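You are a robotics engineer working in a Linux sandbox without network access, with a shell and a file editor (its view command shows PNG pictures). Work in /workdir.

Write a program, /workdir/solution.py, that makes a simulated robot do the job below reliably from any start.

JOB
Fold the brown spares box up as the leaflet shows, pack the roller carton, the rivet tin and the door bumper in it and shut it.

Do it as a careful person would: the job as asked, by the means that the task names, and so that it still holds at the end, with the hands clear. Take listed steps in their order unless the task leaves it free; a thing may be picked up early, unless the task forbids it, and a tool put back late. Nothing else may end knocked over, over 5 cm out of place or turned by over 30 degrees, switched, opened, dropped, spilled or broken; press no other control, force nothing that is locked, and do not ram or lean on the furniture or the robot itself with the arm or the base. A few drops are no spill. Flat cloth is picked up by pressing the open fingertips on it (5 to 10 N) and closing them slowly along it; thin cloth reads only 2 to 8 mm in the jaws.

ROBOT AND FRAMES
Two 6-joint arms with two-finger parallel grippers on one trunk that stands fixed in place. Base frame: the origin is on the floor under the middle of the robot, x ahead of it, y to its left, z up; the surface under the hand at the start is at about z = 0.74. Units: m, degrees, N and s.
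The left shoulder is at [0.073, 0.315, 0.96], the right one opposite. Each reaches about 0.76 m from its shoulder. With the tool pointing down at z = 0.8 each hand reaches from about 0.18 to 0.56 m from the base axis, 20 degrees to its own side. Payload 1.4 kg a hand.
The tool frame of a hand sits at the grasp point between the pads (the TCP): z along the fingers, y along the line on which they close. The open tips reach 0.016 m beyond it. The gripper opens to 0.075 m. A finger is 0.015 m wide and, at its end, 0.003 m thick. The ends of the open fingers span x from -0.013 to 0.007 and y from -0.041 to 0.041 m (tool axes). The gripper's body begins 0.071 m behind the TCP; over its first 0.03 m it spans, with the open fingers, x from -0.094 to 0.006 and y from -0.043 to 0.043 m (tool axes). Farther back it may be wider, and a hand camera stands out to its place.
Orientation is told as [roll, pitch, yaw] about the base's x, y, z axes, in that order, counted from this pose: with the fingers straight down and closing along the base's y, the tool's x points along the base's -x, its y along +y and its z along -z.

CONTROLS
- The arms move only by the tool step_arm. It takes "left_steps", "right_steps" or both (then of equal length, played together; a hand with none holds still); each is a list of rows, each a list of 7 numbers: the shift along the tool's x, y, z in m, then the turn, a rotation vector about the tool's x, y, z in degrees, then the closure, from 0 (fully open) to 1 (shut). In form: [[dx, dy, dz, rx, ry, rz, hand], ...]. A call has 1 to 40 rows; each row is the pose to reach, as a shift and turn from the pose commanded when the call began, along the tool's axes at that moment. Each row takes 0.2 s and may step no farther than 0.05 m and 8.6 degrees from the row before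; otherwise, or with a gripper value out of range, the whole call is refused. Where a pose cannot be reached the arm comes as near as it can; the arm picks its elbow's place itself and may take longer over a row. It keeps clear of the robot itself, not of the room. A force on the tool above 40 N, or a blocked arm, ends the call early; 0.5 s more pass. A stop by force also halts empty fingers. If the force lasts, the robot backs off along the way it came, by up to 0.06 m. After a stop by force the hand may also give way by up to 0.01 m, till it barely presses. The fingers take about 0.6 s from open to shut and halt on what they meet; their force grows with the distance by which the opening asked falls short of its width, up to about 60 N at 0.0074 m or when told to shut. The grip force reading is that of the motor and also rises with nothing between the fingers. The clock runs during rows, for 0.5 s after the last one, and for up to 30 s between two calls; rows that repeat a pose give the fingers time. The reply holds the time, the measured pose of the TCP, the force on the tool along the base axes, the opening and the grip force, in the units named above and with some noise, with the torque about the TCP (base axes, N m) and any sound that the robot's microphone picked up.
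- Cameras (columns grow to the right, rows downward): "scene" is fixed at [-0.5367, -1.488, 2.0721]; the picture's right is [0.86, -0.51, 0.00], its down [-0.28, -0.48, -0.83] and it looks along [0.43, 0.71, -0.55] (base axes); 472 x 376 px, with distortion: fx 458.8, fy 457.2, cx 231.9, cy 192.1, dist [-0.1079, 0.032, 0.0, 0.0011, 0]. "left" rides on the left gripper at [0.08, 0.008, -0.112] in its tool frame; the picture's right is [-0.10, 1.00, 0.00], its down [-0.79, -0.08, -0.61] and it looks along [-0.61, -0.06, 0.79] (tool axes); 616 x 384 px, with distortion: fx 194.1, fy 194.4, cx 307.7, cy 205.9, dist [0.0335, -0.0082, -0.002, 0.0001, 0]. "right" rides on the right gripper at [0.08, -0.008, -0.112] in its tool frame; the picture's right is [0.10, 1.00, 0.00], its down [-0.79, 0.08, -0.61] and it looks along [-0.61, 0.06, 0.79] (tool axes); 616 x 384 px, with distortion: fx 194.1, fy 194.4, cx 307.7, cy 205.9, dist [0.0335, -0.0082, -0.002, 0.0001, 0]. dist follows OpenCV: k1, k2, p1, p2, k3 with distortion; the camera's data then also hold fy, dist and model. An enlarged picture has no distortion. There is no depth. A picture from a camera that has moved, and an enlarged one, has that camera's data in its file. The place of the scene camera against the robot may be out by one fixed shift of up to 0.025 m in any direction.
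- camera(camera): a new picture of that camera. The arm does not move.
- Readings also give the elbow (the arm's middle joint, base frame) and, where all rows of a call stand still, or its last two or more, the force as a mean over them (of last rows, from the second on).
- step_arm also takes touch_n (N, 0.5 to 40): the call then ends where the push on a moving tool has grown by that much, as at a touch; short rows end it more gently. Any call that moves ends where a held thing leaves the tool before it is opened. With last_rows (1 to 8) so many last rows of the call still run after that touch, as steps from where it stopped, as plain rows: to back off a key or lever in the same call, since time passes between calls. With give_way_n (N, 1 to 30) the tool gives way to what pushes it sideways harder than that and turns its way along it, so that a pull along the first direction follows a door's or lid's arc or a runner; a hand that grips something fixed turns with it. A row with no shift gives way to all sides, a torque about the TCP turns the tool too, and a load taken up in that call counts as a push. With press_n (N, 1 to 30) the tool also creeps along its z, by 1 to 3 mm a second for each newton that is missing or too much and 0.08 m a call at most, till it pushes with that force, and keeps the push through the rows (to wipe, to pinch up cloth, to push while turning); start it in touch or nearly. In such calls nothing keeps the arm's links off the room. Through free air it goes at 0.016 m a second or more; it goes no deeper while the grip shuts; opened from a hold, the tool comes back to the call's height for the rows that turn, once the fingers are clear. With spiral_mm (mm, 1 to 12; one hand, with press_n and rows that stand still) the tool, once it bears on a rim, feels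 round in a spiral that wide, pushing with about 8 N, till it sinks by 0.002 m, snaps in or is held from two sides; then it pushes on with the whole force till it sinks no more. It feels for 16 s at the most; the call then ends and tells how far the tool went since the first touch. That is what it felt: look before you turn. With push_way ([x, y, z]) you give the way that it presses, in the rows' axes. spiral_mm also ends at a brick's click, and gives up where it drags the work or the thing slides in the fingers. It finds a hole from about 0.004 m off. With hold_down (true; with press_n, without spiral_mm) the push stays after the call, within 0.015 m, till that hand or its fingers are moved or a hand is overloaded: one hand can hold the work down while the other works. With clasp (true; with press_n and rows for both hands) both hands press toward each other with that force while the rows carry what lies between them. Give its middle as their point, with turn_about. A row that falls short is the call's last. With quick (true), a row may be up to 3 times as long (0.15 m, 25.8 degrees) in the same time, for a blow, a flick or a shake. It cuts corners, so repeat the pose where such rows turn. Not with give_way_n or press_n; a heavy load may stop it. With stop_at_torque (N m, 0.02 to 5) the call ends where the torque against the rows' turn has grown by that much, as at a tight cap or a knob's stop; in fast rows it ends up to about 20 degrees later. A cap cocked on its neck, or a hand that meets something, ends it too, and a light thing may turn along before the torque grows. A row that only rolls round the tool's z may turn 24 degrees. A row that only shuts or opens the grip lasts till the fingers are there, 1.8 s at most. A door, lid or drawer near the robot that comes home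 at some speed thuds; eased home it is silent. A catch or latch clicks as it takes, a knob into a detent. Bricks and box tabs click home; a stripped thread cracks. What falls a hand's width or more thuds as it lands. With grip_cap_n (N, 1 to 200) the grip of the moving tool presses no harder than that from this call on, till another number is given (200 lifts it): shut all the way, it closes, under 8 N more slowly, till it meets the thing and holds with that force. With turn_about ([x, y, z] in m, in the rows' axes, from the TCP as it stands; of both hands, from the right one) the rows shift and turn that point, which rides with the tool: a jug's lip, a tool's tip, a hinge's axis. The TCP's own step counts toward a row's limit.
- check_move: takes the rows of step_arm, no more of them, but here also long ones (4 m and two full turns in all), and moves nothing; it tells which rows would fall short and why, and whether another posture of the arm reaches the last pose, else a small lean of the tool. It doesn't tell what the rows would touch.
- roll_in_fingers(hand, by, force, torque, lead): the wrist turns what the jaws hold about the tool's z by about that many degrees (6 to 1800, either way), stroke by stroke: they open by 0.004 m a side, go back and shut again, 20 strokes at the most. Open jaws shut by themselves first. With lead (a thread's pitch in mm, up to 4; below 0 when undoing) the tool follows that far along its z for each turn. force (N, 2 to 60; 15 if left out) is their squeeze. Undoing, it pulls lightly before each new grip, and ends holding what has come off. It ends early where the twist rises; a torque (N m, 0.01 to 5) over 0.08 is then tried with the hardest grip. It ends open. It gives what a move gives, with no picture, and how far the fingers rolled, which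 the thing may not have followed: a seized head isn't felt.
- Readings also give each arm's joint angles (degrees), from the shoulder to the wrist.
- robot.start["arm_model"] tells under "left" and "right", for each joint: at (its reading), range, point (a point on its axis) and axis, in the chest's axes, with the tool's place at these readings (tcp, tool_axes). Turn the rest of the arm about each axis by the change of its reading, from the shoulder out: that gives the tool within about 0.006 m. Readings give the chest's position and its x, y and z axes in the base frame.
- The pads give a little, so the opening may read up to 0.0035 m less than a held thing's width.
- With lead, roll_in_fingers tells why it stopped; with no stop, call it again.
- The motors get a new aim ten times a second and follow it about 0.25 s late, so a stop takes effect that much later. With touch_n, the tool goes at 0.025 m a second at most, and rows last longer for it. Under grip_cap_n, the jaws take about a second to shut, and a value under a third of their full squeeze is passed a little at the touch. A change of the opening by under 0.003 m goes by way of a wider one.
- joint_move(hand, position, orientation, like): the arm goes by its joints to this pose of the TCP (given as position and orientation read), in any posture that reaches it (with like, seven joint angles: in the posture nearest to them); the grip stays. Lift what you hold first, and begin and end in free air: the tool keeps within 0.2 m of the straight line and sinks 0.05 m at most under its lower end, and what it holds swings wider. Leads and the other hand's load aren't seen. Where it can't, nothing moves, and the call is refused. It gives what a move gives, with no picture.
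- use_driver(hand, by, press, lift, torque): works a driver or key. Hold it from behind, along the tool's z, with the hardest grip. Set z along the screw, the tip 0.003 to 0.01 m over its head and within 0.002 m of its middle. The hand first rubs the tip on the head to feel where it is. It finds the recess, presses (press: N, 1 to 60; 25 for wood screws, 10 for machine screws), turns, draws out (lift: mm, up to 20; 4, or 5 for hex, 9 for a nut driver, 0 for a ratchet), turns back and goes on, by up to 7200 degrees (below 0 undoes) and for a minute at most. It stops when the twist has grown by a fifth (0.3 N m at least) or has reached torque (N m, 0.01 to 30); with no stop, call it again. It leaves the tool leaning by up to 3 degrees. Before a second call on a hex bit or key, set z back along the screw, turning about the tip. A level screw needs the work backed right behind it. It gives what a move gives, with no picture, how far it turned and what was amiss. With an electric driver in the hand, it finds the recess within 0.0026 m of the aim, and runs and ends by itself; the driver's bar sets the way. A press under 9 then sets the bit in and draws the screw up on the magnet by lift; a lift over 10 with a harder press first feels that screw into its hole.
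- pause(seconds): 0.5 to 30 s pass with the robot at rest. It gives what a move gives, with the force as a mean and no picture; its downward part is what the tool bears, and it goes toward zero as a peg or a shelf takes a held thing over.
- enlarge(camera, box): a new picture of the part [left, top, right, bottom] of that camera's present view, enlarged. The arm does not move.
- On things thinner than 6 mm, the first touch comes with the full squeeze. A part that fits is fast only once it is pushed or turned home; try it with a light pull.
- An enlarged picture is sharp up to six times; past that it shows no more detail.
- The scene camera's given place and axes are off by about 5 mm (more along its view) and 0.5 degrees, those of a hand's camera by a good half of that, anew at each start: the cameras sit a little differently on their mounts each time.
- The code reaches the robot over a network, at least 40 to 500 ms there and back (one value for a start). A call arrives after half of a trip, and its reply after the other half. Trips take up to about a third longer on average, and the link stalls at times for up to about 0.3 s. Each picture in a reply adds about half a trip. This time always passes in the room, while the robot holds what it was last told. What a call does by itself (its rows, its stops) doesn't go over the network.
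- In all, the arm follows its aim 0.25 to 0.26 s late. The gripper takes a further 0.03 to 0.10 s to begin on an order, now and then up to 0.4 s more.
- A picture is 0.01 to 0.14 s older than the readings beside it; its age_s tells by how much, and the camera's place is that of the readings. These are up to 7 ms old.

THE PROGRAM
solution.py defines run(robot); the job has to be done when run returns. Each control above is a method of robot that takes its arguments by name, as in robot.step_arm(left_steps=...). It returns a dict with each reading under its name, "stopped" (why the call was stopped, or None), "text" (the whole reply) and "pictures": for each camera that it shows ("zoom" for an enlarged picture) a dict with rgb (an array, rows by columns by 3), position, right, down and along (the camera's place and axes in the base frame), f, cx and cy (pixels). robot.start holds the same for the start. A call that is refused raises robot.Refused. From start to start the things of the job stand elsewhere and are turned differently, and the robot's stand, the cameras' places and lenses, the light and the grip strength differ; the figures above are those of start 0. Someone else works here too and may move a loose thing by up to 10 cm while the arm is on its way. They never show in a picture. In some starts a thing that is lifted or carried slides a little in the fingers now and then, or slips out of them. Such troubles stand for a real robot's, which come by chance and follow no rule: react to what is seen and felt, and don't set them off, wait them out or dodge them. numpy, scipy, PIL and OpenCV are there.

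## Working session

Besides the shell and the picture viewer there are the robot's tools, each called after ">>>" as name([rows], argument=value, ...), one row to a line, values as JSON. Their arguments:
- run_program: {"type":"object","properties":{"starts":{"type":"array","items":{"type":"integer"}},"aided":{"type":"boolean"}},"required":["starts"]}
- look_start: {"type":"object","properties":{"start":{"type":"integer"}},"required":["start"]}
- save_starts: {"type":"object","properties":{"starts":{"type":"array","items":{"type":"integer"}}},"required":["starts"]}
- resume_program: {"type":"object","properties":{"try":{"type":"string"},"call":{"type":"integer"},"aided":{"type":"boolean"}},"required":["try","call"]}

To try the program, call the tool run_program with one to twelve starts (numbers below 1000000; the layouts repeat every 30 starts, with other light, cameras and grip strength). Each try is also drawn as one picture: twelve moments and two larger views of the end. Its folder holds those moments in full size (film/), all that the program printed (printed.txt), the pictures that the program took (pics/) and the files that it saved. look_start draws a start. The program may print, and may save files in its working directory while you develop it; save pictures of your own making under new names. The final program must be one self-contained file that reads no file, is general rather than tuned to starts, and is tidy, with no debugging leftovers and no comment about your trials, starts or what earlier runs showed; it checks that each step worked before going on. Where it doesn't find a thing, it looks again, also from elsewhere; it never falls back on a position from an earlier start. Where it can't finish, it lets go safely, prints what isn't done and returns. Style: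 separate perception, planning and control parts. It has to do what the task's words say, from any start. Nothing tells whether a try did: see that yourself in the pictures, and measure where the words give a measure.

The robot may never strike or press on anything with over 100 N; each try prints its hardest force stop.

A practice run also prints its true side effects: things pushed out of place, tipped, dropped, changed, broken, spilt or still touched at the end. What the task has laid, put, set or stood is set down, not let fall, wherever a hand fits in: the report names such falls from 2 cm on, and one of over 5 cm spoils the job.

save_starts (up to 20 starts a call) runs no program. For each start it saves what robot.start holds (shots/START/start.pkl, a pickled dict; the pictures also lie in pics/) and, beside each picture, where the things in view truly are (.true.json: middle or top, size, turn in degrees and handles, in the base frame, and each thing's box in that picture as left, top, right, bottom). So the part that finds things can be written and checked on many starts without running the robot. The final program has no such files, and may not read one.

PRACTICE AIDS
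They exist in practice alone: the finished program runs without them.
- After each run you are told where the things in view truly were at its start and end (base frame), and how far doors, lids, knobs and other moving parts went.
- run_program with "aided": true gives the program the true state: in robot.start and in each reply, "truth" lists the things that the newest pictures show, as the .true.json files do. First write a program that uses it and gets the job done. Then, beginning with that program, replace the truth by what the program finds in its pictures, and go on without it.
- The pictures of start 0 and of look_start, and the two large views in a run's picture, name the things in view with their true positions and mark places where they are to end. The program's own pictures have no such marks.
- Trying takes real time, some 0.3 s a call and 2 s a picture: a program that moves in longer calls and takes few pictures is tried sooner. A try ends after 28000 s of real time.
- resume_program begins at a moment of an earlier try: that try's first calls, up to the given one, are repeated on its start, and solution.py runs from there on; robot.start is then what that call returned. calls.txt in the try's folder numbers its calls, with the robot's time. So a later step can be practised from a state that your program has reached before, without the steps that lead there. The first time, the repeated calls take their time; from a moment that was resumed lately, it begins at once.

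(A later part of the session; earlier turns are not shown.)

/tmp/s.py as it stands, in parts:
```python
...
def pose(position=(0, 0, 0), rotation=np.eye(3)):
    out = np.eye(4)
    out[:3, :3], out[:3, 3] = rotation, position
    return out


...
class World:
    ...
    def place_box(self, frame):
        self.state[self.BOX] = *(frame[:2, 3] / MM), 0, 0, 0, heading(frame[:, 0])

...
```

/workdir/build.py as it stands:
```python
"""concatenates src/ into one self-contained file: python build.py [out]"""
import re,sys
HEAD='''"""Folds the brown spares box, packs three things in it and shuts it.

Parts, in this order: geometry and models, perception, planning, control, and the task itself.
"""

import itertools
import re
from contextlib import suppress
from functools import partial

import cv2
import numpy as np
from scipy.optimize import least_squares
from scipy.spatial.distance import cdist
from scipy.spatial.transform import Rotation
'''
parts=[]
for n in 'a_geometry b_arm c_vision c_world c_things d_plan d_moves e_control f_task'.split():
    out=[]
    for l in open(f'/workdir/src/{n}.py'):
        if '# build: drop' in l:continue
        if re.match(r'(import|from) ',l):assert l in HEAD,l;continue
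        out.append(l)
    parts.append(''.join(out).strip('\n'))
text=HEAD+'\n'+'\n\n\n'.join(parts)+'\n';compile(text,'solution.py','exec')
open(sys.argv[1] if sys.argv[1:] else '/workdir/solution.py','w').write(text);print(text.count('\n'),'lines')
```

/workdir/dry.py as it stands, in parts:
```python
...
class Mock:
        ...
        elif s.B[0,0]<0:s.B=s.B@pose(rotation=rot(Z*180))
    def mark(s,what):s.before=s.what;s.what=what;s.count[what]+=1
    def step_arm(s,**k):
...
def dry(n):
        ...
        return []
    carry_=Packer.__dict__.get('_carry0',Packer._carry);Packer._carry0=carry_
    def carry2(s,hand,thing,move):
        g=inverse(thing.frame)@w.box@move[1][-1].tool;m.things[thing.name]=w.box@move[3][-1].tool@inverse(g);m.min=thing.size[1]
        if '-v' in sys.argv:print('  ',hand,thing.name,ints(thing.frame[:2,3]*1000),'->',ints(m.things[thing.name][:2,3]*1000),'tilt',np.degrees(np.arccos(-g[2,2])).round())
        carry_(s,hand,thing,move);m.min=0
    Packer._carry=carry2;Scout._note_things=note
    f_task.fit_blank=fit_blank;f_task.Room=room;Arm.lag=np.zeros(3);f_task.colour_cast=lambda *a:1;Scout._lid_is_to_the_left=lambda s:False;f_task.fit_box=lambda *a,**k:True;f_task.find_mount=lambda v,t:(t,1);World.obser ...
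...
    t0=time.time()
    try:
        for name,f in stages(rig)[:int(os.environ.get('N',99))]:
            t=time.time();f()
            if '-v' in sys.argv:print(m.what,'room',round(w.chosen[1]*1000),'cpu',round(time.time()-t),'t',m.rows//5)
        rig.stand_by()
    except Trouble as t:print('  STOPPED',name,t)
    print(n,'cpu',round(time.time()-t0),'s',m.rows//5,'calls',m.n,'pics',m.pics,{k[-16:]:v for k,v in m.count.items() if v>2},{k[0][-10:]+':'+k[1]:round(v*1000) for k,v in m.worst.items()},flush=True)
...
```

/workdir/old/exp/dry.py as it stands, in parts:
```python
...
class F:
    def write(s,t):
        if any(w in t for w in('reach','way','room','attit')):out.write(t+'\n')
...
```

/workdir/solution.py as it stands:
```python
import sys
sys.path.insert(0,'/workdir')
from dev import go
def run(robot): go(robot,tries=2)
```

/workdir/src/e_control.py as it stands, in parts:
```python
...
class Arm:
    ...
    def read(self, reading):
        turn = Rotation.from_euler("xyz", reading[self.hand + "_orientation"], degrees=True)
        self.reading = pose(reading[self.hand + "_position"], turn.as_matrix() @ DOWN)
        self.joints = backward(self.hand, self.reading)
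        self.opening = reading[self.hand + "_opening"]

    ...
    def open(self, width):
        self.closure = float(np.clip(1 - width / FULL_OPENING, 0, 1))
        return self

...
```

```bash
cd /workdir && cat src/d_plan.py
```

```text
from c_things import *  # build: drop

# ======================================================================================
# Planning: attitudes of the hands, clearances and free ways
# ======================================================================================


def attitude(azimuth, lean_x=0.0, lean_y=0.0):
    """Fingers down with their slanted edge towards the azimuth; the wrist leans to +x and +y."""
    return rot(Y * lean_x) @ rot(-X * lean_y) @ rot(Z * azimuth) @ DOWN


def attitudes(liked, leeway=(20, 10, 10)):
    """Attitudes (azimuth, lean to x, lean to y) around a liked one, the nearest first."""
    shares = [(0, -0.5, 0.5, -1, 1) if spare else (0,) for spare in leeway]
    shares = sorted(itertools.product(*shares), key=np.linalg.norm)
    return [attitude(*angles) for angles in np.array(liked) + np.array(shares) * leeway]


class Step:
    """A pose of a hand, with its opening, the force it exerts and the creases' angles by then."""

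    def __init__(self, tool, opening=0.0, push=(0, 0, 0), speed=0.1, angles=None, dwell=0.0):
        self.tool, self.opening, self.speed, self.dwell = tool, opening, speed, dwell
        self.push, self.angles = np.asarray(push, float), angles or {}

    def within(self, frame):
        return Step(frame @ self.tool, self.opening, frame[:3, :3] @ self.push, self.speed,
                    self.angles, self.dwell)

    def held_for(self, seconds):
        return Step(self.tool, self.opening, self.push, self.speed, self.angles, seconds)


def pushing(hand, joints, push):
    """The joint aims at which the soft arm exerts this force."""
    if not push.any():
        return joints
    return joints + tip_jacobian(hand, joints) @ push / JOINT_STIFFNESS * (1 + GEAR_GIVE)


def told_balls(hand, joints):
    """The parts that the robot keeps apart, where it takes them to be."""
    return np.vstack([carried(forward(hand, joints), BODY_BALLS), arm_balls(hand, joints)])


def gap_to_box(box, angles, balls):
    """The gap to the panels that do not lie flat on the table."""
    frames = fold(angles)
    return min([gaps_to_block(carried(inverse(box @ frames[name]), balls), block).min()
                for name, block in zip(PANELS, PANEL_BLOCKS) if raised(name, frames[name])] + [1.0])


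class Posture:
    """An arm's shape, both where it truly is and where its controller takes it to be."""

    def __init__(self, world, hand, joints, opening, push=np.zeros(3)):
        self.world, self.joints = world, joints
        self.aim = pushing(hand, joints, push)
        self.true = np.vstack([hand_balls(world.tool(hand, joints), opening),
                               arm_balls(hand, joints)])
        self.told = told_balls(hand, self.aim)
        self.told_hand = hand_balls(forward(hand, self.aim), opening, camera=False)

    @classmethod
    def at(cls, world, hand, step):
        return cls(world, hand, world.joints_for(hand, step.tool), step.opening, step.push)

    def rooms(self, box=None, angles=None, touching=False, handled=None):
        """How much is to spare in each respect. While touching, the fingertips do not count."""
        world = self.world
        balls = self.true[self.true[:, 3] > 7 * MM] if touching else self.true
        bonus = 8 * MM * touching
        others = world.others(handled)
        return {"joints": min(spare_travel(self.joints), spare_travel(self.aim)),
                "platform": min(gaps_to_block(b, PLATFORM).min() for b in (self.true, self.told_hand)) - 6 * MM,
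                "table": (balls[:, 2] - balls[:, 3]).min() - TABLE_Z + bonus,
                "box": gap_to_box(world.box if box is None else box,
                                  {**world.angles, **(angles or {})}, balls) + bonus,
                "things": min([thing.gaps(self.true).min() for thing in others] + [1.0]) + bonus,
                "room": world.room.gaps(self.true).min() if world.room else 1.0}

    def gap_to(self, other):
        return min(gap_between(self.true, other.true), gap_between(self.told, other.told)) - 10 * MM


class Job:
    """What a hand is to do: a move for each of some variants, the best liked one first.

    A move is a list of phases, and a phase is a list of steps in the box's frame.
    """

    def __init__(self, hand, move_for, variants, handled=None):
        self.hand, self.move_for, self.variants, self.handled = hand, move_for, variants, handled

    def options(self, world, boxes):
        for variant in self.variants:
            move = self.move_for(variant)
            steps = sum(move, [])
            steps = steps[::max(2, len(steps) // 12)] + [phase[-1] for phase in move]
            room, postures = np.inf, []
            for box in boxes:
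                postures.append([])
                for step in itertools.takewhile(lambda _: room > -10 * MM, steps):
                    postures[-1].append(Posture.at(world, self.hand, step.within(box)))
                    room = min(room, *postures[-1][-1].rooms(box, step.angles, True, self.handled).values())
            yield room, move, postures


def choose_moves(world, *jobs, boxes=None, wanted=14 * MM):
    """For one job or two, the best liked moves that leave the wanted room, or else the most."""
    seen = [[], [] if len(jobs) == 2 else [(np.inf, None, [])]]
    best, choice = -3 * MM, None
    for options in itertools.zip_longest(*(job.options(world, boxes or [world.box]) for job in jobs)):
        for k, option in enumerate(options):
            if option is None or option[0] <= best:
                continue
            seen[k].append(option)
            for partner in seen[1 - k]:
                room = min(option[0], partner[0])
                for a, b in itertools.chain(*map(itertools.product, option[2], partner[2])):
                    room = min(room, a.gap_to(b)) if room > best else room
                if room > best + 2 * MM * bool(choice):
                    best, choice = room, [option[1], partner[1]][::1 - 2 * k]
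        if best >= wanted:
            break
    world.chosen = choice, best  # build: drop
    if not choice:
        raise Trouble("the hands have no room to work")
    return choice[:len(jobs)]


def find_way(world, hand, start, goal, opening, other, apart):
    """Joint angles that lead through free air to a goal so far apart from the other arm, or None."""
    def room(joints):
        posture = Posture(world, hand, joints, opening)
        return np.array([*posture.rooms().values(), posture.gap_to(other)])

    if room(goal)[-1] < apart:
        return None
    ends = [(joints, room(joints) - 2 * MM) for joints in (start, goal)]

    def clear(joints):
        aways = [(np.abs(joints - end).max() * MM, spare) for end, spare in ends]
        needed = [np.maximum(spare + 0.3 * away, np.minimum(spare + 1.2 * away, 4 * MM)) for away, spare in aways]
        return (room(joints) > np.minimum(np.minimum(*needed), mm(4, 12, 25, 20, 20, 20, 15))).all()

    def passes(a, b):
        count = int(np.abs((b - a) * [1, 1, 1, 0.6, 0.5, 0.3]).max() / 2.5) + 1
        shares = sorted(np.arange(1, count) / count, key=lambda share: abs(share - 0.5))
        return all(clear(a + (b - a) * share) for share in shares)

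    def stops(joints):
        tool = world.tool(hand, joints)
        aside = np.sign(ARM_BASE[hand][1]) * Y
        shifts = [Z * 0.05, Z * 0.12, (Z + aside) * 0.08, aside * 0.1, Z * 0.2, (Z + aside) * 0.16]
        return [world.joints_for(hand, pose(shift) @ tool) for shift in shifts]

    random = np.random.default_rng(0)
    fixed = [stop for pair in zip(stops(start), stops(goal)) for stop in pair] + [REST[hand]]
    drawn = [start + (goal - start) * random.uniform() + random.normal(0, 20, 6) for _ in range(120)]
    if passes(start, goal):
        return [goal]
    trees = [[[start]], [[goal]]]
    for stop in filter(clear, fixed + drawn):
        ways = [next((way + [stop] for way in tree[:8] if passes(way[-1], stop)), None)
                for tree in trees]
        if all(ways):
            return ways[0][1:] + ways[1][-2::-1]
        for tree, way in zip(trees, ways):
            tree += [way] if way else []
    return None


REST = {hand: backward(hand, pose([0.33, side * 0.3, 0.98], attitude(-side * 20)))
        for hand, side in zip(HANDS, (1, -1))}
```

```bash
cd /workdir && python - <<'E'
s=open('dry.py').read()
s=s.replace("    t0=time.time()\n","""    slide_=Rig.__dict__.get('slide0',Rig.slide);Rig.slide0=slide_
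    def slide2(s,a,b):slide_(s,a,b);w.place_box(pose([*rng.normal(0,.003,2),0])@b);m.what=m.before
    Rig.slide=slide2
    t0=time.time()
""",1)
s=s.replace("    def mark(s,what):s.what=what;","    def mark(s,what):s.before=s.what;s.what=what;")
open('dry.py','w').write(s)
E
(time python dry.py 2) > d1.txt 2>&1 & (time python dry.py 29) > d2.txt 2>&1; wait; tail -30 d1.txt; tail -30 d2.txt
```

```text
2 cpu 37 s 613 calls 252 pics 126 {'sliding the box': 5} {'ng the lid:joint l': 13}

real	0m38.292s
user	0m37.646s
sys	0m0.128s
29 cpu 40 s 629 calls 268 pics 134 {'sliding the box': 7} {}

real	0m41.575s
user	0m40.965s
sys	0m0.140s
```

```bash
cd /workdir && python build.py && python -c "import solution" && (python -m pyflakes solution.py 2>&1 | head) ; cp solution.py old/solution_076.py
```

```text
2451 lines
python3.13: No module named pyflakes
```

>>> run_program(starts=[30,31,33,39,41,42,44,45,46,48,49,59], aided=false)

```text
start 30: the program ran to its end; ended at 982 s after 395 calls; force stops 0; side effects: none; picture: runs/076_start30/film.png
truly, at the start (base frame, m): brown spares box middle [0.434, 0.085, 0.741], turned -171.0 degrees; roller carton middle [0.456, 0.42, 0.751], turned 120.0 degrees; brown spares box inside top [0.434, 0.084, 0.743], turned -171.0 degrees; rivet tin middle [0.562, 0.345, 0.75], turned -131.0 degrees; door bumper middle [0.384, -0.314, 0.75], turned 154.0 degrees; brown spares box right back ear middle [0.333, -0.034, 0.741], turned to 0.0 degrees (shut 90.0, open 0.0); brown spares box right side middle [0.317, 0.067, 0.741], turned to 0.0 degrees (shut 90.0, open 0.0); brown spares box right lid wing middle [0.36, -0.133, 0.741], turned to 0.0 degrees (shut 90.0, open 0.0); brown spares box back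 wall middle [0.45, -0.017, 0.741], turned to -0.0 degrees (shut 90.0, open 0.0); brown spares box right front ear middle [0.302, 0.169, 0.741], turned to -0.0 degrees (shut 90.0, open 0.0); brown spares box lid middle [0.465, -0.114, 0.741], turned to 0.0 degrees (shut 90.0, open 0.0); grey care caddy middle [0.455, 0.691, 0.756], turned -90.0 degrees; brown spares box front wall middle [0.418, 0.187, 0.741], turned to -0.0 degrees (shut 90.0, open 0.0); brown spares box lid flap middle [0.479, -0.206, 0.741], turned to 0.0 degrees (shut 90.0, open 0.0); brown spares box wall top middle [0.414, 0.217, 0.741], turned to -0.0 degrees (shut 90.0, open 0.0); brown spares box left back ear middle [0.567, 0.002, 0.741], turned to 0.0 degrees (shut 90.0, open 0.0)
truly, at the end (base frame, m): brown spares box middle [0.38, 0.081, 0.741], turned 180.0 degrees; brown spares box wall top middle [0.381, 0.154, 0.795], turned to 79.5 degrees (shut 90.0, open 0.0); brown spares box front wall middle [0.381, 0.157, 0.768], turned to 89.6 degrees (shut 90.0, open 0.0); brown spares box inner wall middle [0.38, 0.15, 0.77], turned to 99.6 degrees (shut 90.0, open 0.0); brown spares box lid flap middle [0.38, 0.146, 0.769], turned to 86.1 degrees (shut 90.0, open 0.0); brown spares box lid middle [0.38, 0.073, 0.793], turned to 93.7 degrees (shut 90.0, open 0.0); brown spares box right lid wing middle [0.295, 0.076, 0.772], turned to 93.4 degrees (shut 90.0, open 0.0); brown spares box right side middle [0.289, 0.081, 0.768], turned to 89.5 degrees (shut 90.0, open 0.0); brown spares box left side middle [0.472, 0.08, 0.768], turned to 89.5 degrees (shut 90.0, open 0.0); brown spares box back wall middle [0.38, 0.003, 0.768], turned to 87.7 degrees (shut 90.0, open 0.0); strike plunger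 middle [0.375, -0.595, 0.745], turned -87.0 degrees; drive hub middle [0.378, -0.645, 0.748], turned -95.0 degrees
truly, parts that move: brown spares box right back ear turns from 90 (shut) to 0 (open) degrees: 0 at the start, -5 to 151.4 on the way, 89.5 at the end; brown spares box right side turns from 90 (shut) to 0 (open) degrees: 0 at the start, 0 to 137.1 on the way, 89.5 at the end; brown spares box right lid wing turns from 90 (shut) to 0 (open) degrees: 0 at the start, 0 to 157.3 on the way, 93.4 at the end; brown spares box back wall turns from 90 (shut) to 0 (open) degrees: -0 at the start, -0.7 to 90.5 on the way, 87.7 at the end; brown spares box right front ear turns from 90 (shut) to 0 (open) degrees: -0 at the start, -5 to 134.1 on the way, 89.6 at the end; brown spares box lid turns from 90 (shut) to 0 (open) degrees: 0 at the start, -0.2 to 93.7 on the way, 93.7 at the end; brown spares box front wall turns from 90 (shut) to 0 (open) degrees: -0 at the start, -0.2 to 94.2 on the way, 89.6 at the end; brown spares box lid flap turns from 90 (shut) to 0 (open) degrees: 0 at the start, 0 to 113.9 on the way, 86.1 at the end
The box is folded, packed and shut.

start 31: the program ran to its end; ended at 1057 s after 417 calls; force stops 0; side effects: none; picture: runs/076_start31/film.png
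truly, at the start (base frame, m): brown spares box middle [0.411, -0.002, 0.741], turned 161.0 degrees; roller carton middle [0.349, 0.299, 0.751], turned -126.0 degrees; brown spares box inside top [0.411, -0.004, 0.743], turned 161.0 degrees; rivet tin middle [0.454, 0.375, 0.75], turned 134.0 degrees; door bumper middle [0.462, -0.346, 0.75], turned -88.0 degrees; brown spares box right back ear middle [0.266, -0.06, 0.741], turned to 0.0 degrees (shut 90.0, open 0.0); brown spares box right front ear middle [0.333, 0.133, 0.741], turned to -0.0 degrees (shut 90.0, open 0.0); brown spares box right lid wing middle [0.243, -0.16, 0.741], turned to 0.0 degrees (shut 90.0, open 0.0); brown spares box back wall middle [0.377, -0.1, 0.741], turned to -0.0 degrees (shut 90.0, open 0.0); brown spares box right side middle [0.299, 0.037, 0.741], turned to -0.0 degrees (shut 90.0, open 0.0); brown spares box lid middle [0.345, -0.192, 0.741], turned to -0.0 degrees (shut 90.0, open 0.0); brown spares box front wall middle [0.445, 0.096, 0.741], turned to -0.0 degrees (shut 90.0, open 0.0); brown spares box wall top middle [0.455, 0.124, 0.741], turned to -0.0 degrees (shut 90.0, open 0.0); brown spares box inner wall middle [0.464, 0.152, 0.741], turned to -0.0 degrees (shut 90.0, open 0.0); brown spares box lid flap middle [0.315, -0.281, 0.741], turned to 0.0 degrees (shut 90.0, open 0.0); brown spares box left back ear middle [0.489, -0.138, 0.741], turned to 0.0 degrees (shut 90.0, open 0.0)
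truly, at the end (base frame, m): brown spares box middle [0.374, 0.083, 0.741], turned 179.0 degrees; brown spares box wall top middle [0.375, 0.157, 0.795], turned to 82.4 degrees (shut 90.0, open 0.0); brown spares box front wall middle [0.375, 0.16, 0.768], turned to 89.5 degrees (shut 90.0, open 0.0); brown spares box inner wall middle [0.375, 0.153, 0.769], turned to 96.7 degrees (shut 90.0, open 0.0); brown spares box lid flap middle [0.375, 0.149, 0.766], turned to 86.7 degrees (shut 90.0, open 0.0); brown spares box lid middle [0.374, 0.078, 0.791], turned to 93.3 degrees (shut 90.0, open 0.0); brown spares box right lid wing middle [0.287, 0.081, 0.771], turned to 91.0 degrees (shut 90.0, open 0.0); brown spares box right side middle [0.282, 0.084, 0.768], turned to 89.6 degrees (shut 90.0, open 0.0); brown spares box left side middle [0.466, 0.082, 0.768], turned to 89.6 degrees (shut 90.0, open 0.0); brown spares box back wall middle [0.373, 0.006, 0.768], turned to 89.3 degrees (shut 90.0, open 0.0); strike plunger middle [0.375, -0.645, 0.745], turned -87.0 degrees
truly, parts that move: brown spares box right back ear turns from 90 (shut) to 0 (open) degrees: 0 at the start, -2.7 to 151.6 on the way, 89.6 at the end; brown spares box right front ear turns from 90 (shut) to 0 (open) degrees: -0 at the start, -2.7 to 133.9 on the way, 89.6 at the end; brown spares box right lid wing turns from 90 (shut) to 0 (open) degrees: 0 at the start, 0 to 153.3 on the way, 91 at the end; brown spares box back wall turns from 90 (shut) to 0 (open) degrees: -0 at the start, -1.3 to 90.5 on the way, 89.3 at the end; brown spares box right side turns from 90 (shut) to 0 (open) degrees: -0 at the start, -0 to 135.8 on the way, 89.6 at the end; brown spares box lid turns from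 90 (shut) to 0 (open) degrees: -0 at the start, -0.3 to 93.3 on the way, 93.3 at the end; brown spares box front wall turns from 90 (shut) to 0 (open) degrees: -0 at the start, -0.2 to 94.7 on the way, 89.5 at the end; brown spares box wall top turns from 90 (shut) to 0 (open) degrees: -0 at the start, -0 to 97.2 on the way, 82.4 at the end
packing the rivet tin: a move was cut short (stopped in row 11 (left hand): the held thing left the tool; the commanded pose is now the measured one)
The box is folded, packed and shut.

start 33: the program ran to its end; ended at 954 s after 387 calls; force stops 0; side effects: none; picture: runs/076_start33/film.png
truly, at the start (base frame, m): brown spares box middle [0.413, 0.033, 0.741], turned 161.0 degrees; roller carton middle [0.375, 0.374, 0.751], turned -55.0 degrees; brown spares box inside top [0.412, 0.031, 0.743], turned 161.0 degrees; rivet tin middle [0.466, 0.381, 0.75], turned -113.0 degrees; door bumper middle [0.359, -0.356, 0.75], turned -89.0 degrees; grey care caddy middle [0.405, 0.691, 0.756], turned -90.0 degrees; brown spares box lid flap middle [0.317, -0.246, 0.741], turned to 0.0 degrees (shut 90.0, open 0.0); strike plunger middle [0.325, -0.595, 0.745], turned -87.0 degrees; drive hub middle [0.328, -0.645, 0.748], turned -95.0 degrees; brown spares box lid middle [0.348, -0.157, 0.741], turned to -0.0 degrees (shut 90.0, open 0.0); detent block middle [0.395, -0.67, 0.747], turned -86.0 degrees; brown spares box left lid wing middle [0.448, -0.195, 0.741], turned to 0.0 degrees (shut 90.0, open 0.0); lock hook middle [0.318, -0.709, 0.748], turned -86.0 degrees; brown spares box right lid wing middle [0.245, -0.126, 0.741], turned to 0.0 degrees (shut 90.0, open 0.0); drive bar middle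 [0.448, -0.695, 0.753], turned -90.0 degrees; parts rest middle [0.5, -0.695, 0.745], turned -90.0 degrees
truly, at the end (base frame, m): brown spares box middle [0.381, 0.075, 0.741], turned -180.0 degrees; brown spares box wall top middle [0.381, 0.149, 0.795], turned to 83.0 degrees (shut 90.0, open 0.0); brown spares box front wall middle [0.381, 0.152, 0.768], turned to 89.6 degrees (shut 90.0, open 0.0); brown spares box inner wall middle [0.381, 0.145, 0.769], turned to 96.9 degrees (shut 90.0, open 0.0); brown spares box lid flap middle [0.381, 0.141, 0.766], turned to 86.3 degrees (shut 90.0, open 0.0); brown spares box lid middle [0.381, 0.07, 0.791], turned to 92.9 degrees (shut 90.0, open 0.0); brown spares box right lid wing middle [0.294, 0.072, 0.771], turned to 90.8 degrees (shut 90.0, open 0.0); brown spares box right side middle [0.289, 0.075, 0.768], turned to 89.6 degrees (shut 90.0, open 0.0); brown spares box left side middle [0.473, 0.075, 0.768], turned to 89.6 degrees (shut 90.0, open 0.0); brown spares box back wall middle [0.381, -0.002, 0.768], turned to 89.7 degrees (shut 90.0, open 0.0); strike plunger middle [0.325, -0.595, 0.745], turned -87.0 degrees; drive hub middle [0.328, -0.645, 0.748], turned -95.0 degrees; leaflet middle [0.656, -0.046, 0.885], turned -92.0 degrees; detent block middle [0.395, -0.67, 0.747], turned -86.0 degrees
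truly, parts that move: brown spares box lid flap turns from 90 (shut) to 0 (open) degrees: 0 at the start, 0 to 114.3 on the way, 86.3 at the end; brown spares box lid turns from 90 (shut) to 0 (open) degrees: -0 at the start, -0.2 to 92.9 on the way, 92.9 at the end; brown spares box left lid wing turns from 90 (shut) to 0 (open) degrees: 0 at the start, 0 to 159.7 on the way, 94.5 at the end; brown spares box right lid wing turns from 90 (shut) to 0 (open) degrees: 0 at the start, 0 to 153.1 on the way, 90.8 at the end; brown spares box right front ear turns from 90 (shut) to 0 (open) degrees: -0 at the start, -6.1 to 134.2 on the way, 89.6 at the end; brown spares box inner wall turns from 90 (shut) to 0 (open) degrees: -0 at the start, -0 to 102.4 on the way, 96.9 at the end; brown spares box wall top turns from 90 (shut) to 0 (open) degrees: -0 at the start, -0 to 97.4 on the way, 83 at the end; brown spares box front wall turns from 90 (shut) to 0 (open) degrees: -0 at the start, -0.2 to 94.6 on the way, 89.6 at the end
The box is folded, packed and shut.

start 39: the program ran to its end; ended at 1064 s after 403 calls; force stops 0; side effects: none; picture: runs/076_start39/film.png
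truly, at the start (base frame, m): brown spares box middle [0.462, 0.027, 0.741], turned 170.0 degrees; roller carton middle [0.416, 0.302, 0.751], turned 56.0 degrees; brown spares box inside top [0.462, 0.025, 0.743], turned 170.0 degrees; rivet tin middle [0.606, 0.315, 0.75], turned -170.0 degrees; door bumper middle [0.403, -0.436, 0.75], turned -160.0 degrees; brown spares box right lid wing middle [0.32, -0.156, 0.741], turned to 0.0 degrees (shut 90.0, open 0.0); brown spares box lid middle [0.427, -0.172, 0.741], turned to 0.0 degrees (shut 90.0, open 0.0); brown spares box lid flap middle [0.41, -0.263, 0.741], turned to 0.0 degrees (shut 90.0, open 0.0); brown spares box right back ear middle [0.328, -0.054, 0.741], turned to 0.0 degrees (shut 90.0, open 0.0); brown spares box back wall middle [0.444, -0.075, 0.741], turned to -0.0 degrees (shut 90.0, open 0.0); brown spares box right front ear middle [0.364, 0.148, 0.741], turned to -0.0 degrees (shut 90.0, open 0.0); brown spares box left lid wing middle [0.532, -0.194, 0.741], turned to 0.0 degrees (shut 90.0, open 0.0); brown spares box right side middle [0.346, 0.047, 0.741], turned to 0.0 degrees (shut 90.0, open 0.0); brown spares box left back ear middle [0.56, -0.095, 0.741], turned to 0.0 degrees (shut 90.0, open 0.0); brown spares box front wall middle [0.48, 0.128, 0.741], turned to -0.0 degrees (shut 90.0, open 0.0); brown spares box wall top middle [0.485, 0.158, 0.741], turned to -0.0 degrees (shut 90.0, open 0.0)
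truly, at the end (base frame, m): brown spares box middle [0.39, 0.075, 0.741], turned 179.0 degrees; brown spares box wall top middle [0.391, 0.149, 0.795], turned to 80.0 degrees (shut 90.0, open 0.0); brown spares box front wall middle [0.391, 0.152, 0.768], turned to 89.6 degrees (shut 90.0, open 0.0); brown spares box inner wall middle [0.391, 0.145, 0.77], turned to 99.1 degrees (shut 90.0, open 0.0); brown spares box lid flap middle [0.391, 0.141, 0.769], turned to 86.3 degrees (shut 90.0, open 0.0); brown spares box lid middle [0.39, 0.068, 0.793], turned to 93.5 degrees (shut 90.0, open 0.0); brown spares box right lid wing middle [0.304, 0.072, 0.773], turned to 93.6 degrees (shut 90.0, open 0.0); brown spares box right side middle [0.299, 0.076, 0.768], turned to 89.5 degrees (shut 90.0, open 0.0); brown spares box left side middle [0.482, 0.074, 0.768], turned to 89.5 degrees (shut 90.0, open 0.0); brown spares box back wall middle [0.39, -0.002, 0.768], turned to 87.7 degrees (shut 90.0, open 0.0); grey care caddy middle [0.455, 0.591, 0.756], turned -90.0 degrees
truly, parts that move: brown spares box right lid wing turns from 90 (shut) to 0 (open) degrees: 0 at the start, 0 to 157.4 on the way, 93.6 at the end; brown spares box lid turns from 90 (shut) to 0 (open) degrees: 0 at the start, -0.3 to 93.5 on the way, 93.5 at the end; brown spares box lid flap turns from 90 (shut) to 0 (open) degrees: 0 at the start, 0 to 113.6 on the way, 86.3 at the end; brown spares box right back ear turns from 90 (shut) to 0 (open) degrees: 0 at the start, -5.4 to 151.6 on the way, 89.5 at the end; brown spares box back wall turns from 90 (shut) to 0 (open) degrees: -0 at the start, -1.1 to 90.5 on the way, 87.7 at the end; brown spares box right front ear turns from 90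 (shut) to 0 (open) degrees: -0 at the start, -5.5 to 134.4 on the way, 89.6 at the end; brown spares box left lid wing turns from 90 (shut) to 0 (open) degrees: 0 at the start, 0 to 157.7 on the way, 93.8 at the end; brown spares box right side turns from 90 (shut) to 0 (open) degrees: 0 at the start, 0 to 137.3 on the way, 89.5 at the end
lifting the edge of the wing+: a move was cut short (stopped in row 10 (right hand): the arm was blocked (hand on something outside); the commanded pose is now the measured one)
The box is folded, packed and shut.

start 41: the program ran to its end; ended at 964 s after 397 calls; force stops 0; side effects: none; picture: runs/076_start41/film.png
truly, at the start (base frame, m): brown spares box middle [0.459, -0.175, 0.741], turned 164.0 degrees; roller carton middle [0.417, 0.108, 0.751], turned 34.0 degrees; brown spares box inside top [0.459, -0.176, 0.743], turned 164.0 degrees; rivet tin middle [0.569, 0.088, 0.75], turned 14.0 degrees; door bumper middle [0.535, -0.565, 0.75], turned 92.0 degrees; brown spares box right back ear middle [0.318, -0.241, 0.741], turned to 0.0 degrees (shut 90.0, open 0.0); brown spares box right lid wing middle [0.301, -0.342, 0.741], turned to 0.0 degrees (shut 90.0, open 0.0); brown spares box right side middle [0.346, -0.143, 0.741], turned to 0.0 degrees (shut 90.0, open 0.0); brown spares box back wall middle [0.431, -0.274, 0.741], turned to -0.0 degrees (shut 90.0, open 0.0); grey care caddy middle [0.455, 0.491, 0.756], turned -90.0 degrees; brown spares box lid middle [0.405, -0.368, 0.741], turned to 0.0 degrees (shut 90.0, open 0.0); brown spares box right front ear middle [0.374, -0.044, 0.741], turned to -0.0 degrees (shut 90.0, open 0.0); brown spares box lid flap middle [0.379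, -0.458, 0.741], turned to 0.0 degrees (shut 90.0, open 0.0); brown spares box left back ear middle [0.545, -0.306, 0.741], turned to 0.0 degrees (shut 90.0, open 0.0); brown spares box front wall middle [0.488, -0.075, 0.741], turned to -0.0 degrees (shut 90.0, open 0.0); brown spares box left lid wing middle [0.507, -0.401, 0.741], turned to 0.0 degrees (shut 90.0, open 0.0)
truly, at the end (base frame, m): brown spares box middle [0.381, 0.069, 0.741], turned 179.0 degrees; brown spares box wall top middle [0.383, 0.143, 0.795], turned to 82.4 degrees (shut 90.0, open 0.0); brown spares box front wall middle [0.383, 0.146, 0.768], turned to 89.5 degrees (shut 90.0, open 0.0); brown spares box inner wall middle [0.383, 0.139, 0.769], turned to 96.8 degrees (shut 90.0, open 0.0); brown spares box lid flap middle [0.382, 0.136, 0.766], turned to 87.5 degrees (shut 90.0, open 0.0); brown spares box lid middle [0.381, 0.064, 0.791], turned to 92.7 degrees (shut 90.0, open 0.0); brown spares box right lid wing middle [0.296, 0.068, 0.771], turned to 94.7 degrees (shut 90.0, open 0.0); brown spares box right side middle [0.29, 0.071, 0.768], turned to 89.5 degrees (shut 90.0, open 0.0); brown spares box left side middle [0.473, 0.068, 0.768], turned to 89.5 degrees (shut 90.0, open 0.0); grey care caddy middle [0.455, 0.491, 0.756], turned -90.0 degrees; brown spares box back wall middle [0.38, -0.007, 0.768], turned to 90.0 degrees (shut 90.0, open 0.0); leaflet middle [0.7, -0.155, 0.885], turned -90.0 degrees
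truly, parts that move: brown spares box right back ear turns from 90 (shut) to 0 (open) degrees: 0 at the start, -4.2 to 152.2 on the way, 89.6 at the end; brown spares box right lid wing turns from 90 (shut) to 0 (open) degrees: 0 at the start, 0 to 159.5 on the way, 94.7 at the end; brown spares box right side turns from 90 (shut) to 0 (open) degrees: 0 at the start, 0 to 136.7 on the way, 89.5 at the end; brown spares box back wall turns from 90 (shut) to 0 (open) degrees: -0 at the start, -1.7 to 90.5 on the way, 90 at the end; brown spares box lid turns from 90 (shut) to 0 (open) degrees: 0 at the start, -0.2 to 92.7 on the way, 92.7 at the end; brown spares box right front ear turns from 90 (shut) to 0 (open) degrees: -0 at the start, -4.2 to 134.3 on the way, 89.6 at the end; brown spares box lid flap turns from 90 (shut) to 0 (open) degrees: 0 at the start, 0 to 113.3 on the way, 87.5 at the end; brown spares box left back ear turns from 90 (shut) to 0 (open) degrees: 0 at the start, -7.1 to 150.8 on the way, 89.6 at the end
The box is folded, packed and shut.

start 42: the program ran to its end; ended at 990 s after 412 calls; force stops 0; side effects: none; picture: runs/076_start42/film.png
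truly, at the start (base frame, m): brown spares box middle [0.361, -0.073, 0.741], turned 170.0 degrees; roller carton middle [0.36, 0.181, 0.751], turned 108.0 degrees; brown spares box inside top [0.36, -0.075, 0.743], turned 170.0 degrees; rivet tin middle [0.487, 0.273, 0.75], turned -133.0 degrees; door bumper middle [0.521, -0.501, 0.75], turned 173.0 degrees; brown spares box back wall middle [0.342, -0.175, 0.741], turned to -0.0 degrees (shut 90.0, open 0.0); brown spares box right front ear middle [0.263, 0.049, 0.741], turned to -0.0 degrees (shut 90.0, open 0.0); brown spares box lid middle [0.325, -0.271, 0.741], turned to 0.0 degrees (shut 90.0, open 0.0); brown spares box inner wall middle [0.39, 0.087, 0.741], turned to -0.0 degrees (shut 90.0, open 0.0); brown spares box wall top middle [0.385, 0.058, 0.741], turned to -0.0 degrees (shut 90.0, open 0.0); brown spares box front wall middle [0.379, 0.029, 0.741], turned to -0.0 degrees (shut 90.0, open 0.0); brown spares box left back ear middle [0.458, -0.195, 0.741], turned to 0.0 degrees (shut 90.0, open 0.0); brown spares box right back ear middle [0.226, -0.153, 0.741], turned to 0.0 degrees (shut 90.0, open 0.0); brown spares box left lid wing middle [0.429, -0.293, 0.741], turned to 0.0 degrees (shut 90.0, open 0.0); brown spares box right lid wing middle [0.219, -0.255, 0.741], turned to 0.0 degrees (shut 90.0, open 0.0); brown spares box left side middle [0.477, -0.094, 0.741], turned to 0.0 degrees (shut 90.0, open 0.0)
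truly, at the end (base frame, m): brown spares box middle [0.366, 0.082, 0.741], turned -180.0 degrees; brown spares box wall top middle [0.366, 0.155, 0.795], turned to 80.7 degrees (shut 90.0, open 0.0); brown spares box front wall middle [0.366, 0.159, 0.768], turned to 89.5 degrees (shut 90.0, open 0.0); brown spares box inner wall middle [0.366, 0.152, 0.769], turned to 98.4 degrees (shut 90.0, open 0.0); brown spares box lid flap middle [0.366, 0.148, 0.766], turned to 87.0 degrees (shut 90.0, open 0.0); brown spares box lid middle [0.366, 0.076, 0.791], turned to 93.1 degrees (shut 90.0, open 0.0); brown spares box right lid wing middle [0.28, 0.078, 0.771], turned to 92.6 degrees (shut 90.0, open 0.0); brown spares box right side middle [0.274, 0.081, 0.768], turned to 89.6 degrees (shut 90.0, open 0.0); brown spares box left side middle [0.458, 0.082, 0.768], turned to 89.6 degrees (shut 90.0, open 0.0); leaflet middle [0.616, -0.132, 0.885], turned -90.0 degrees; brown spares box back wall middle [0.366, 0.005, 0.768], turned to 89.5 degrees (shut 90.0, open 0.0); grey care caddy middle [0.355, 0.541, 0.756], turned -90.0 degrees
truly, parts that move: brown spares box back wall turns from 90 (shut) to 0 (open) degrees: -0 at the start, -0.9 to 90.5 on the way, 89.5 at the end; brown spares box right front ear turns from 90 (shut) to 0 (open) degrees: -0 at the start, -3.1 to 134.6 on the way, 89.6 at the end; brown spares box lid turns from 90 (shut) to 0 (open) degrees: 0 at the start, -0.3 to 93.1 on the way, 93.1 at the end; brown spares box inner wall turns from 90 (shut) to 0 (open) degrees: -0 at the start, -0 to 108.7 on the way, 98.4 at the end; brown spares box wall top turns from 90 (shut) to 0 (open) degrees: -0 at the start, -0 to 97.1 on the way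, 80.7 at the end; brown spares box front wall turns from 90 (shut) to 0 (open) degrees: -0 at the start, -0.2 to 94.9 on the way, 89.5 at the end; brown spares box left back ear turns from 90 (shut) to 0 (open) degrees: 0 at the start, -3.7 to 150.2 on the way, 89.6 at the end; brown spares box right back ear turns from 90 (shut) to 0 (open) degrees: 0 at the start, -3.1 to 151.6 on the way, 89.6 at the end
The box is folded, packed and shut.

start 44: the program ran to its end; ended at 1151 s after 475 calls; force stops 1, the hardest at 40 N; side effects: none; picture: runs/076_start44/film.png
truly, at the start (base frame, m): brown spares box middle [0.346, -0.064, 0.741], turned -168.0 degrees; roller carton middle [0.268, 0.272, 0.751], turned -161.0 degrees; brown spares box inside top [0.347, -0.065, 0.743], turned -168.0 degrees; rivet tin middle [0.545, 0.264, 0.75], turned -122.0 degrees; door bumper middle [0.304, -0.447, 0.75], turned -24.0 degrees; brown spares box back wall middle [0.367, -0.165, 0.741], turned to -0.0 degrees (shut 90.0, open 0.0); brown spares box lid middle [0.387, -0.261, 0.741], turned to 0.0 degrees (shut 90.0, open 0.0); brown spares box inner wall middle [0.314, 0.096, 0.741], turned to -0.0 degrees (shut 90.0, open 0.0); brown spares box wall top middle [0.32, 0.067, 0.741], turned to -0.0 degrees (shut 90.0, open 0.0); brown spares box right back ear middle [0.252, -0.188, 0.741], turned to 0.0 degrees (shut 90.0, open 0.0); brown spares box front wall middle [0.326, 0.038, 0.741], turned to -0.0 degrees (shut 90.0, open 0.0); brown spares box left back ear middle [0.483, -0.14, 0.741], turned to 0.0 degrees (shut 90.0, open 0.0); brown spares box right lid wing middle [0.283, -0.286, 0.741], turned to 0.0 degrees (shut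 90.0, open 0.0); brown spares box left lid wing middle [0.493, -0.242, 0.741], turned to 0.0 degrees (shut 90.0, open 0.0); brown spares box right side middle [0.231, -0.087, 0.741], turned to 0.0 degrees (shut 90.0, open 0.0); brown spares box left front ear middle [0.441, 0.061, 0.741], turned to -0.0 degrees (shut 90.0, open 0.0)
truly, at the end (base frame, m): brown spares box middle [0.355, 0.087, 0.741], turned -179.0 degrees; brown spares box wall top middle [0.354, 0.161, 0.795], turned to 80.1 degrees (shut 90.0, open 0.0); brown spares box front wall middle [0.354, 0.164, 0.768], turned to 89.6 degrees (shut 90.0, open 0.0); brown spares box inner wall middle [0.354, 0.157, 0.77], turned to 99.0 degrees (shut 90.0, open 0.0); brown spares box right front ear middle [0.292, 0.16, 0.768], turned to 89.6 degrees (shut 90.0, open 0.0); brown spares box lid flap middle [0.354, 0.154, 0.766], turned to 87.5 degrees (shut 90.0, open 0.0); brown spares box lid middle [0.355, 0.082, 0.791], turned to 92.7 degrees (shut 90.0, open 0.0); brown spares box right lid wing middle [0.269, 0.083, 0.771], turned to 91.7 degrees (shut 90.0, open 0.0); brown spares box right side middle [0.264, 0.086, 0.768], turned to 89.5 degrees (shut 90.0, open 0.0); brown spares box left side middle [0.447, 0.089, 0.768], turned to 89.5 degrees (shut 90.0, open 0.0); brown spares box back wall middle [0.357, 0.011, 0.768], turned to 90.0 degrees (shut 90.0, open 0.0); leaflet middle [0.605, -0.095, 0.885], turned -91.0 degrees; grey care caddy middle [0.355, 0.591, 0.756], turned -90.0 degrees
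truly, parts that move: brown spares box back wall turns from 90 (shut) to 0 (open) degrees: -0 at the start, -0.7 to 90.5 on the way, 90 at the end; brown spares box lid turns from 90 (shut) to 0 (open) degrees: 0 at the start, -0.2 to 92.7 on the way, 92.7 at the end; brown spares box inner wall turns from 90 (shut) to 0 (open) degrees: -0 at the start, -0 to 103.5 on the way, 99 at the end; brown spares box wall top turns from 90 (shut) to 0 (open) degrees: -0 at the start, -0 to 95.2 on the way, 80.1 at the end; brown spares box right back ear turns from 90 (shut) to 0 (open) degrees: 0 at the start, -5.3 to 151.6 on the way, 89.6 at the end; brown spares box front wall turns from 90 (shut) to 0 (open) degrees: -0 at the start, -0.2 to 94.6 on the way, 89.6 at the end; brown spares box left back ear turns from 90 (shut) to 0 (open) degrees: 0 at the start, -4.9 to 150.9 on the way, 89.6 at the end; brown spares box right lid wing turns from 90 (shut) to 0 (open) degrees: 0 at the start, 0 to 154.7 on the way, 91.7 at the end
folding the front ear-: a move was cut short (stopped in row 8 (right hand): the force on the tool passed its limit at 40 N (the readings are from after the stop); the commanded pose is now the measured one)
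The box is folded, packed and shut.

start 45: the program ran to its end; ended at 910 s after 384 calls; force stops 0; side effects: none; picture: runs/076_start45/film.png
truly, at the start (base frame, m): brown spares box middle [0.422, 0.076, 0.741], turned 167.0 degrees; roller carton middle [0.478, 0.392, 0.751], turned 85.0 degrees; brown spares box inside top [0.421, 0.074, 0.743], turned 167.0 degrees; rivet tin middle [0.345, 0.332, 0.75], turned 168.0 degrees; door bumper middle [0.299, -0.29, 0.75], turned 61.0 degrees; brown spares box right back ear middle [0.284, 0.002, 0.741], turned to 0.0 degrees (shut 90.0, open 0.0); brown spares box right lid wing middle [0.273, -0.1, 0.741], turned to 0.0 degrees (shut 90.0, open 0.0); brown spares box lid middle [0.378, -0.12, 0.741], turned to 0.0 degrees (shut 90.0, open 0.0); brown spares box back wall middle [0.399, -0.025, 0.741], turned to -0.0 degrees (shut 90.0, open 0.0); brown spares box right side middle [0.306, 0.102, 0.741], turned to 0.0 degrees (shut 90.0, open 0.0); brown spares box right front ear middle [0.329, 0.202, 0.741], turned to -0.0 degrees (shut 90.0, open 0.0); brown spares box lid flap middle [0.358, -0.212, 0.741], turned to 0.0 degrees (shut 90.0, open 0.0); brown spares box left lid wing middle [0.482, -0.147, 0.741], turned to 0.0 degrees (shut 90.0, open 0.0); brown spares box front wall middle [0.444, 0.177, 0.741], turned to -0.0 degrees (shut 90.0, open 0.0); brown spares box wall top middle [0.451, 0.206, 0.741], turned to -0.0 degrees (shut 90.0, open 0.0); brown spares box left back ear middle [0.515, -0.05, 0.741], turned to 0.0 degrees (shut 90.0, open 0.0)
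truly, at the end (base frame, m): brown spares box middle [0.379, 0.073, 0.741], turned -180.0 degrees; brown spares box wall top middle [0.379, 0.147, 0.795], turned to 81.4 degrees (shut 90.0, open 0.0); brown spares box front wall middle [0.379, 0.15, 0.768], turned to 89.5 degrees (shut 90.0, open 0.0); brown spares box inner wall middle [0.379, 0.143, 0.769], turned to 97.7 degrees (shut 90.0, open 0.0); brown spares box lid flap middle [0.379, 0.139, 0.766], turned to 86.7 degrees (shut 90.0, open 0.0); brown spares box lid middle [0.379, 0.067, 0.791], turned to 93.4 degrees (shut 90.0, open 0.0); brown spares box right lid wing middle [0.293, 0.07, 0.771], turned to 93.1 degrees (shut 90.0, open 0.0); brown spares box right side middle [0.288, 0.073, 0.768], turned to 89.6 degrees (shut 90.0, open 0.0); brown spares box left lid wing middle [0.466, 0.07, 0.771], turned to 91.4 degrees (shut 90.0, open 0.0); brown spares box left side middle [0.471, 0.073, 0.768], turned to 89.6 degrees (shut 90.0, open 0.0); brown spares box back wall middle [0.38, -0.004, 0.768], turned to 89.2 degrees (shut 90.0, open 0.0); strike plunger middle [0.325, -0.595, 0.745], turned -87.0 degrees; drive hub middle [0.328, -0.645, 0.748], turned -95.0 degrees; detent block middle [0.395, -0.67, 0.747], turned -86.0 degrees; leaflet middle [0.664, -0.018, 0.885], turned -89.0 degrees
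truly, parts that move: brown spares box right back ear turns from 90 (shut) to 0 (open) degrees: 0 at the start, -2.4 to 151.3 on the way, 89.6 at the end; brown spares box right lid wing turns from 90 (shut) to 0 (open) degrees: 0 at the start, 0 to 157 on the way, 93.1 at the end; brown spares box lid turns from 90 (shut) to 0 (open) degrees: 0 at the start, -0.3 to 93.4 on the way, 93.4 at the end; brown spares box back wall turns from 90 (shut) to 0 (open) degrees: -0 at the start, -1.9 to 90.5 on the way, 89.2 at the end; brown spares box right side turns from 90 (shut) to 0 (open) degrees: 0 at the start, 0 to 135.6 on the way, 89.6 at the end; brown spares box right front ear turns from 90 (shut) to 0 (open) degrees: -0 at the start, -2.4 to 134.4 on the way, 89.6 at the end; brown spares box lid flap turns from 90 (shut) to 0 (open) degrees: 0 at the start, 0 to 115 on the way, 86.7 at the end; brown spares box left lid wing turns from 90 (shut) to 0 (open) degrees: 0 at the start, 0 to 154.4 on the way, 91.4 at the end
The box is folded, packed and shut.

start 46: the program ran to its end; ended at 993 s after 379 calls; force stops 0; side effects: none; picture: runs/076_start46/film.png
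truly, at the start (base frame, m): brown spares box middle [0.43, -0.068, 0.741], turned 171.0 degrees; roller carton middle [0.306, 0.211, 0.751], turned 154.0 degrees; brown spares box inside top [0.43, -0.069, 0.743], turned 171.0 degrees; rivet tin middle [0.503, 0.262, 0.75], turned 134.0 degrees; door bumper middle [0.293, -0.453, 0.75], turned 180.0 degrees; brown spares box right front ear middle [0.329, 0.052, 0.741], turned to -0.0 degrees (shut 90.0, open 0.0); brown spares box right back ear middle [0.298, -0.151, 0.741], turned to 0.0 degrees (shut 90.0, open 0.0); brown spares box inner wall middle [0.455, 0.093, 0.741], turned to -0.0 degrees (shut 90.0, open 0.0); brown spares box wall top middle [0.451, 0.064, 0.741], turned to -0.0 degrees (shut 90.0, open 0.0); brown spares box right lid wing middle [0.293, -0.253, 0.741], turned to 0.0 degrees (shut 90.0, open 0.0); brown spares box front wall middle [0.446, 0.034, 0.741], turned to -0.0 degrees (shut 90.0, open 0.0); brown spares box right side middle [0.313, -0.05, 0.741], turned to 0.0 degrees (shut 90.0, open 0.0); brown spares box back wall middle [0.414, -0.17, 0.741], turned to -0.0 degrees (shut 90.0, open 0.0); brown spares box lid middle [0.399, -0.267, 0.741], turned to 0.0 degrees (shut 90.0, open 0.0); brown spares box lid flap middle [0.385, -0.359, 0.741], turned to 0.0 degrees (shut 90.0, open 0.0); brown spares box left front ear middle [0.563, 0.015, 0.741], turned to -0.0 degrees (shut 90.0, open 0.0)
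truly, at the end (base frame, m): brown spares box middle [0.387, 0.078, 0.741], turned 180.0 degrees; brown spares box wall top middle [0.387, 0.152, 0.795], turned to 79.8 degrees (shut 90.0, open 0.0); brown spares box front wall middle [0.387, 0.155, 0.768], turned to 89.6 degrees (shut 90.0, open 0.0); brown spares box inner wall middle [0.387, 0.148, 0.77], turned to 99.3 degrees (shut 90.0, open 0.0); brown spares box lid flap middle [0.387, 0.144, 0.766], turned to 86.9 degrees (shut 90.0, open 0.0); brown spares box lid middle [0.387, 0.073, 0.791], turned to 93.2 degrees (shut 90.0, open 0.0); brown spares box right lid wing middle [0.301, 0.075, 0.771], turned to 94.5 degrees (shut 90.0, open 0.0); brown spares box right side middle [0.295, 0.079, 0.768], turned to 89.6 degrees (shut 90.0, open 0.0); brown spares box left side middle [0.478, 0.078, 0.768], turned to 89.6 degrees (shut 90.0, open 0.0); brown spares box back wall middle [0.386, 0.002, 0.768], turned to 89.4 degrees (shut 90.0, open 0.0); grey care caddy middle [0.405, 0.541, 0.756], turned -90.0 degrees; leaflet middle [0.663, -0.156, 0.885], turned -90.0 degrees
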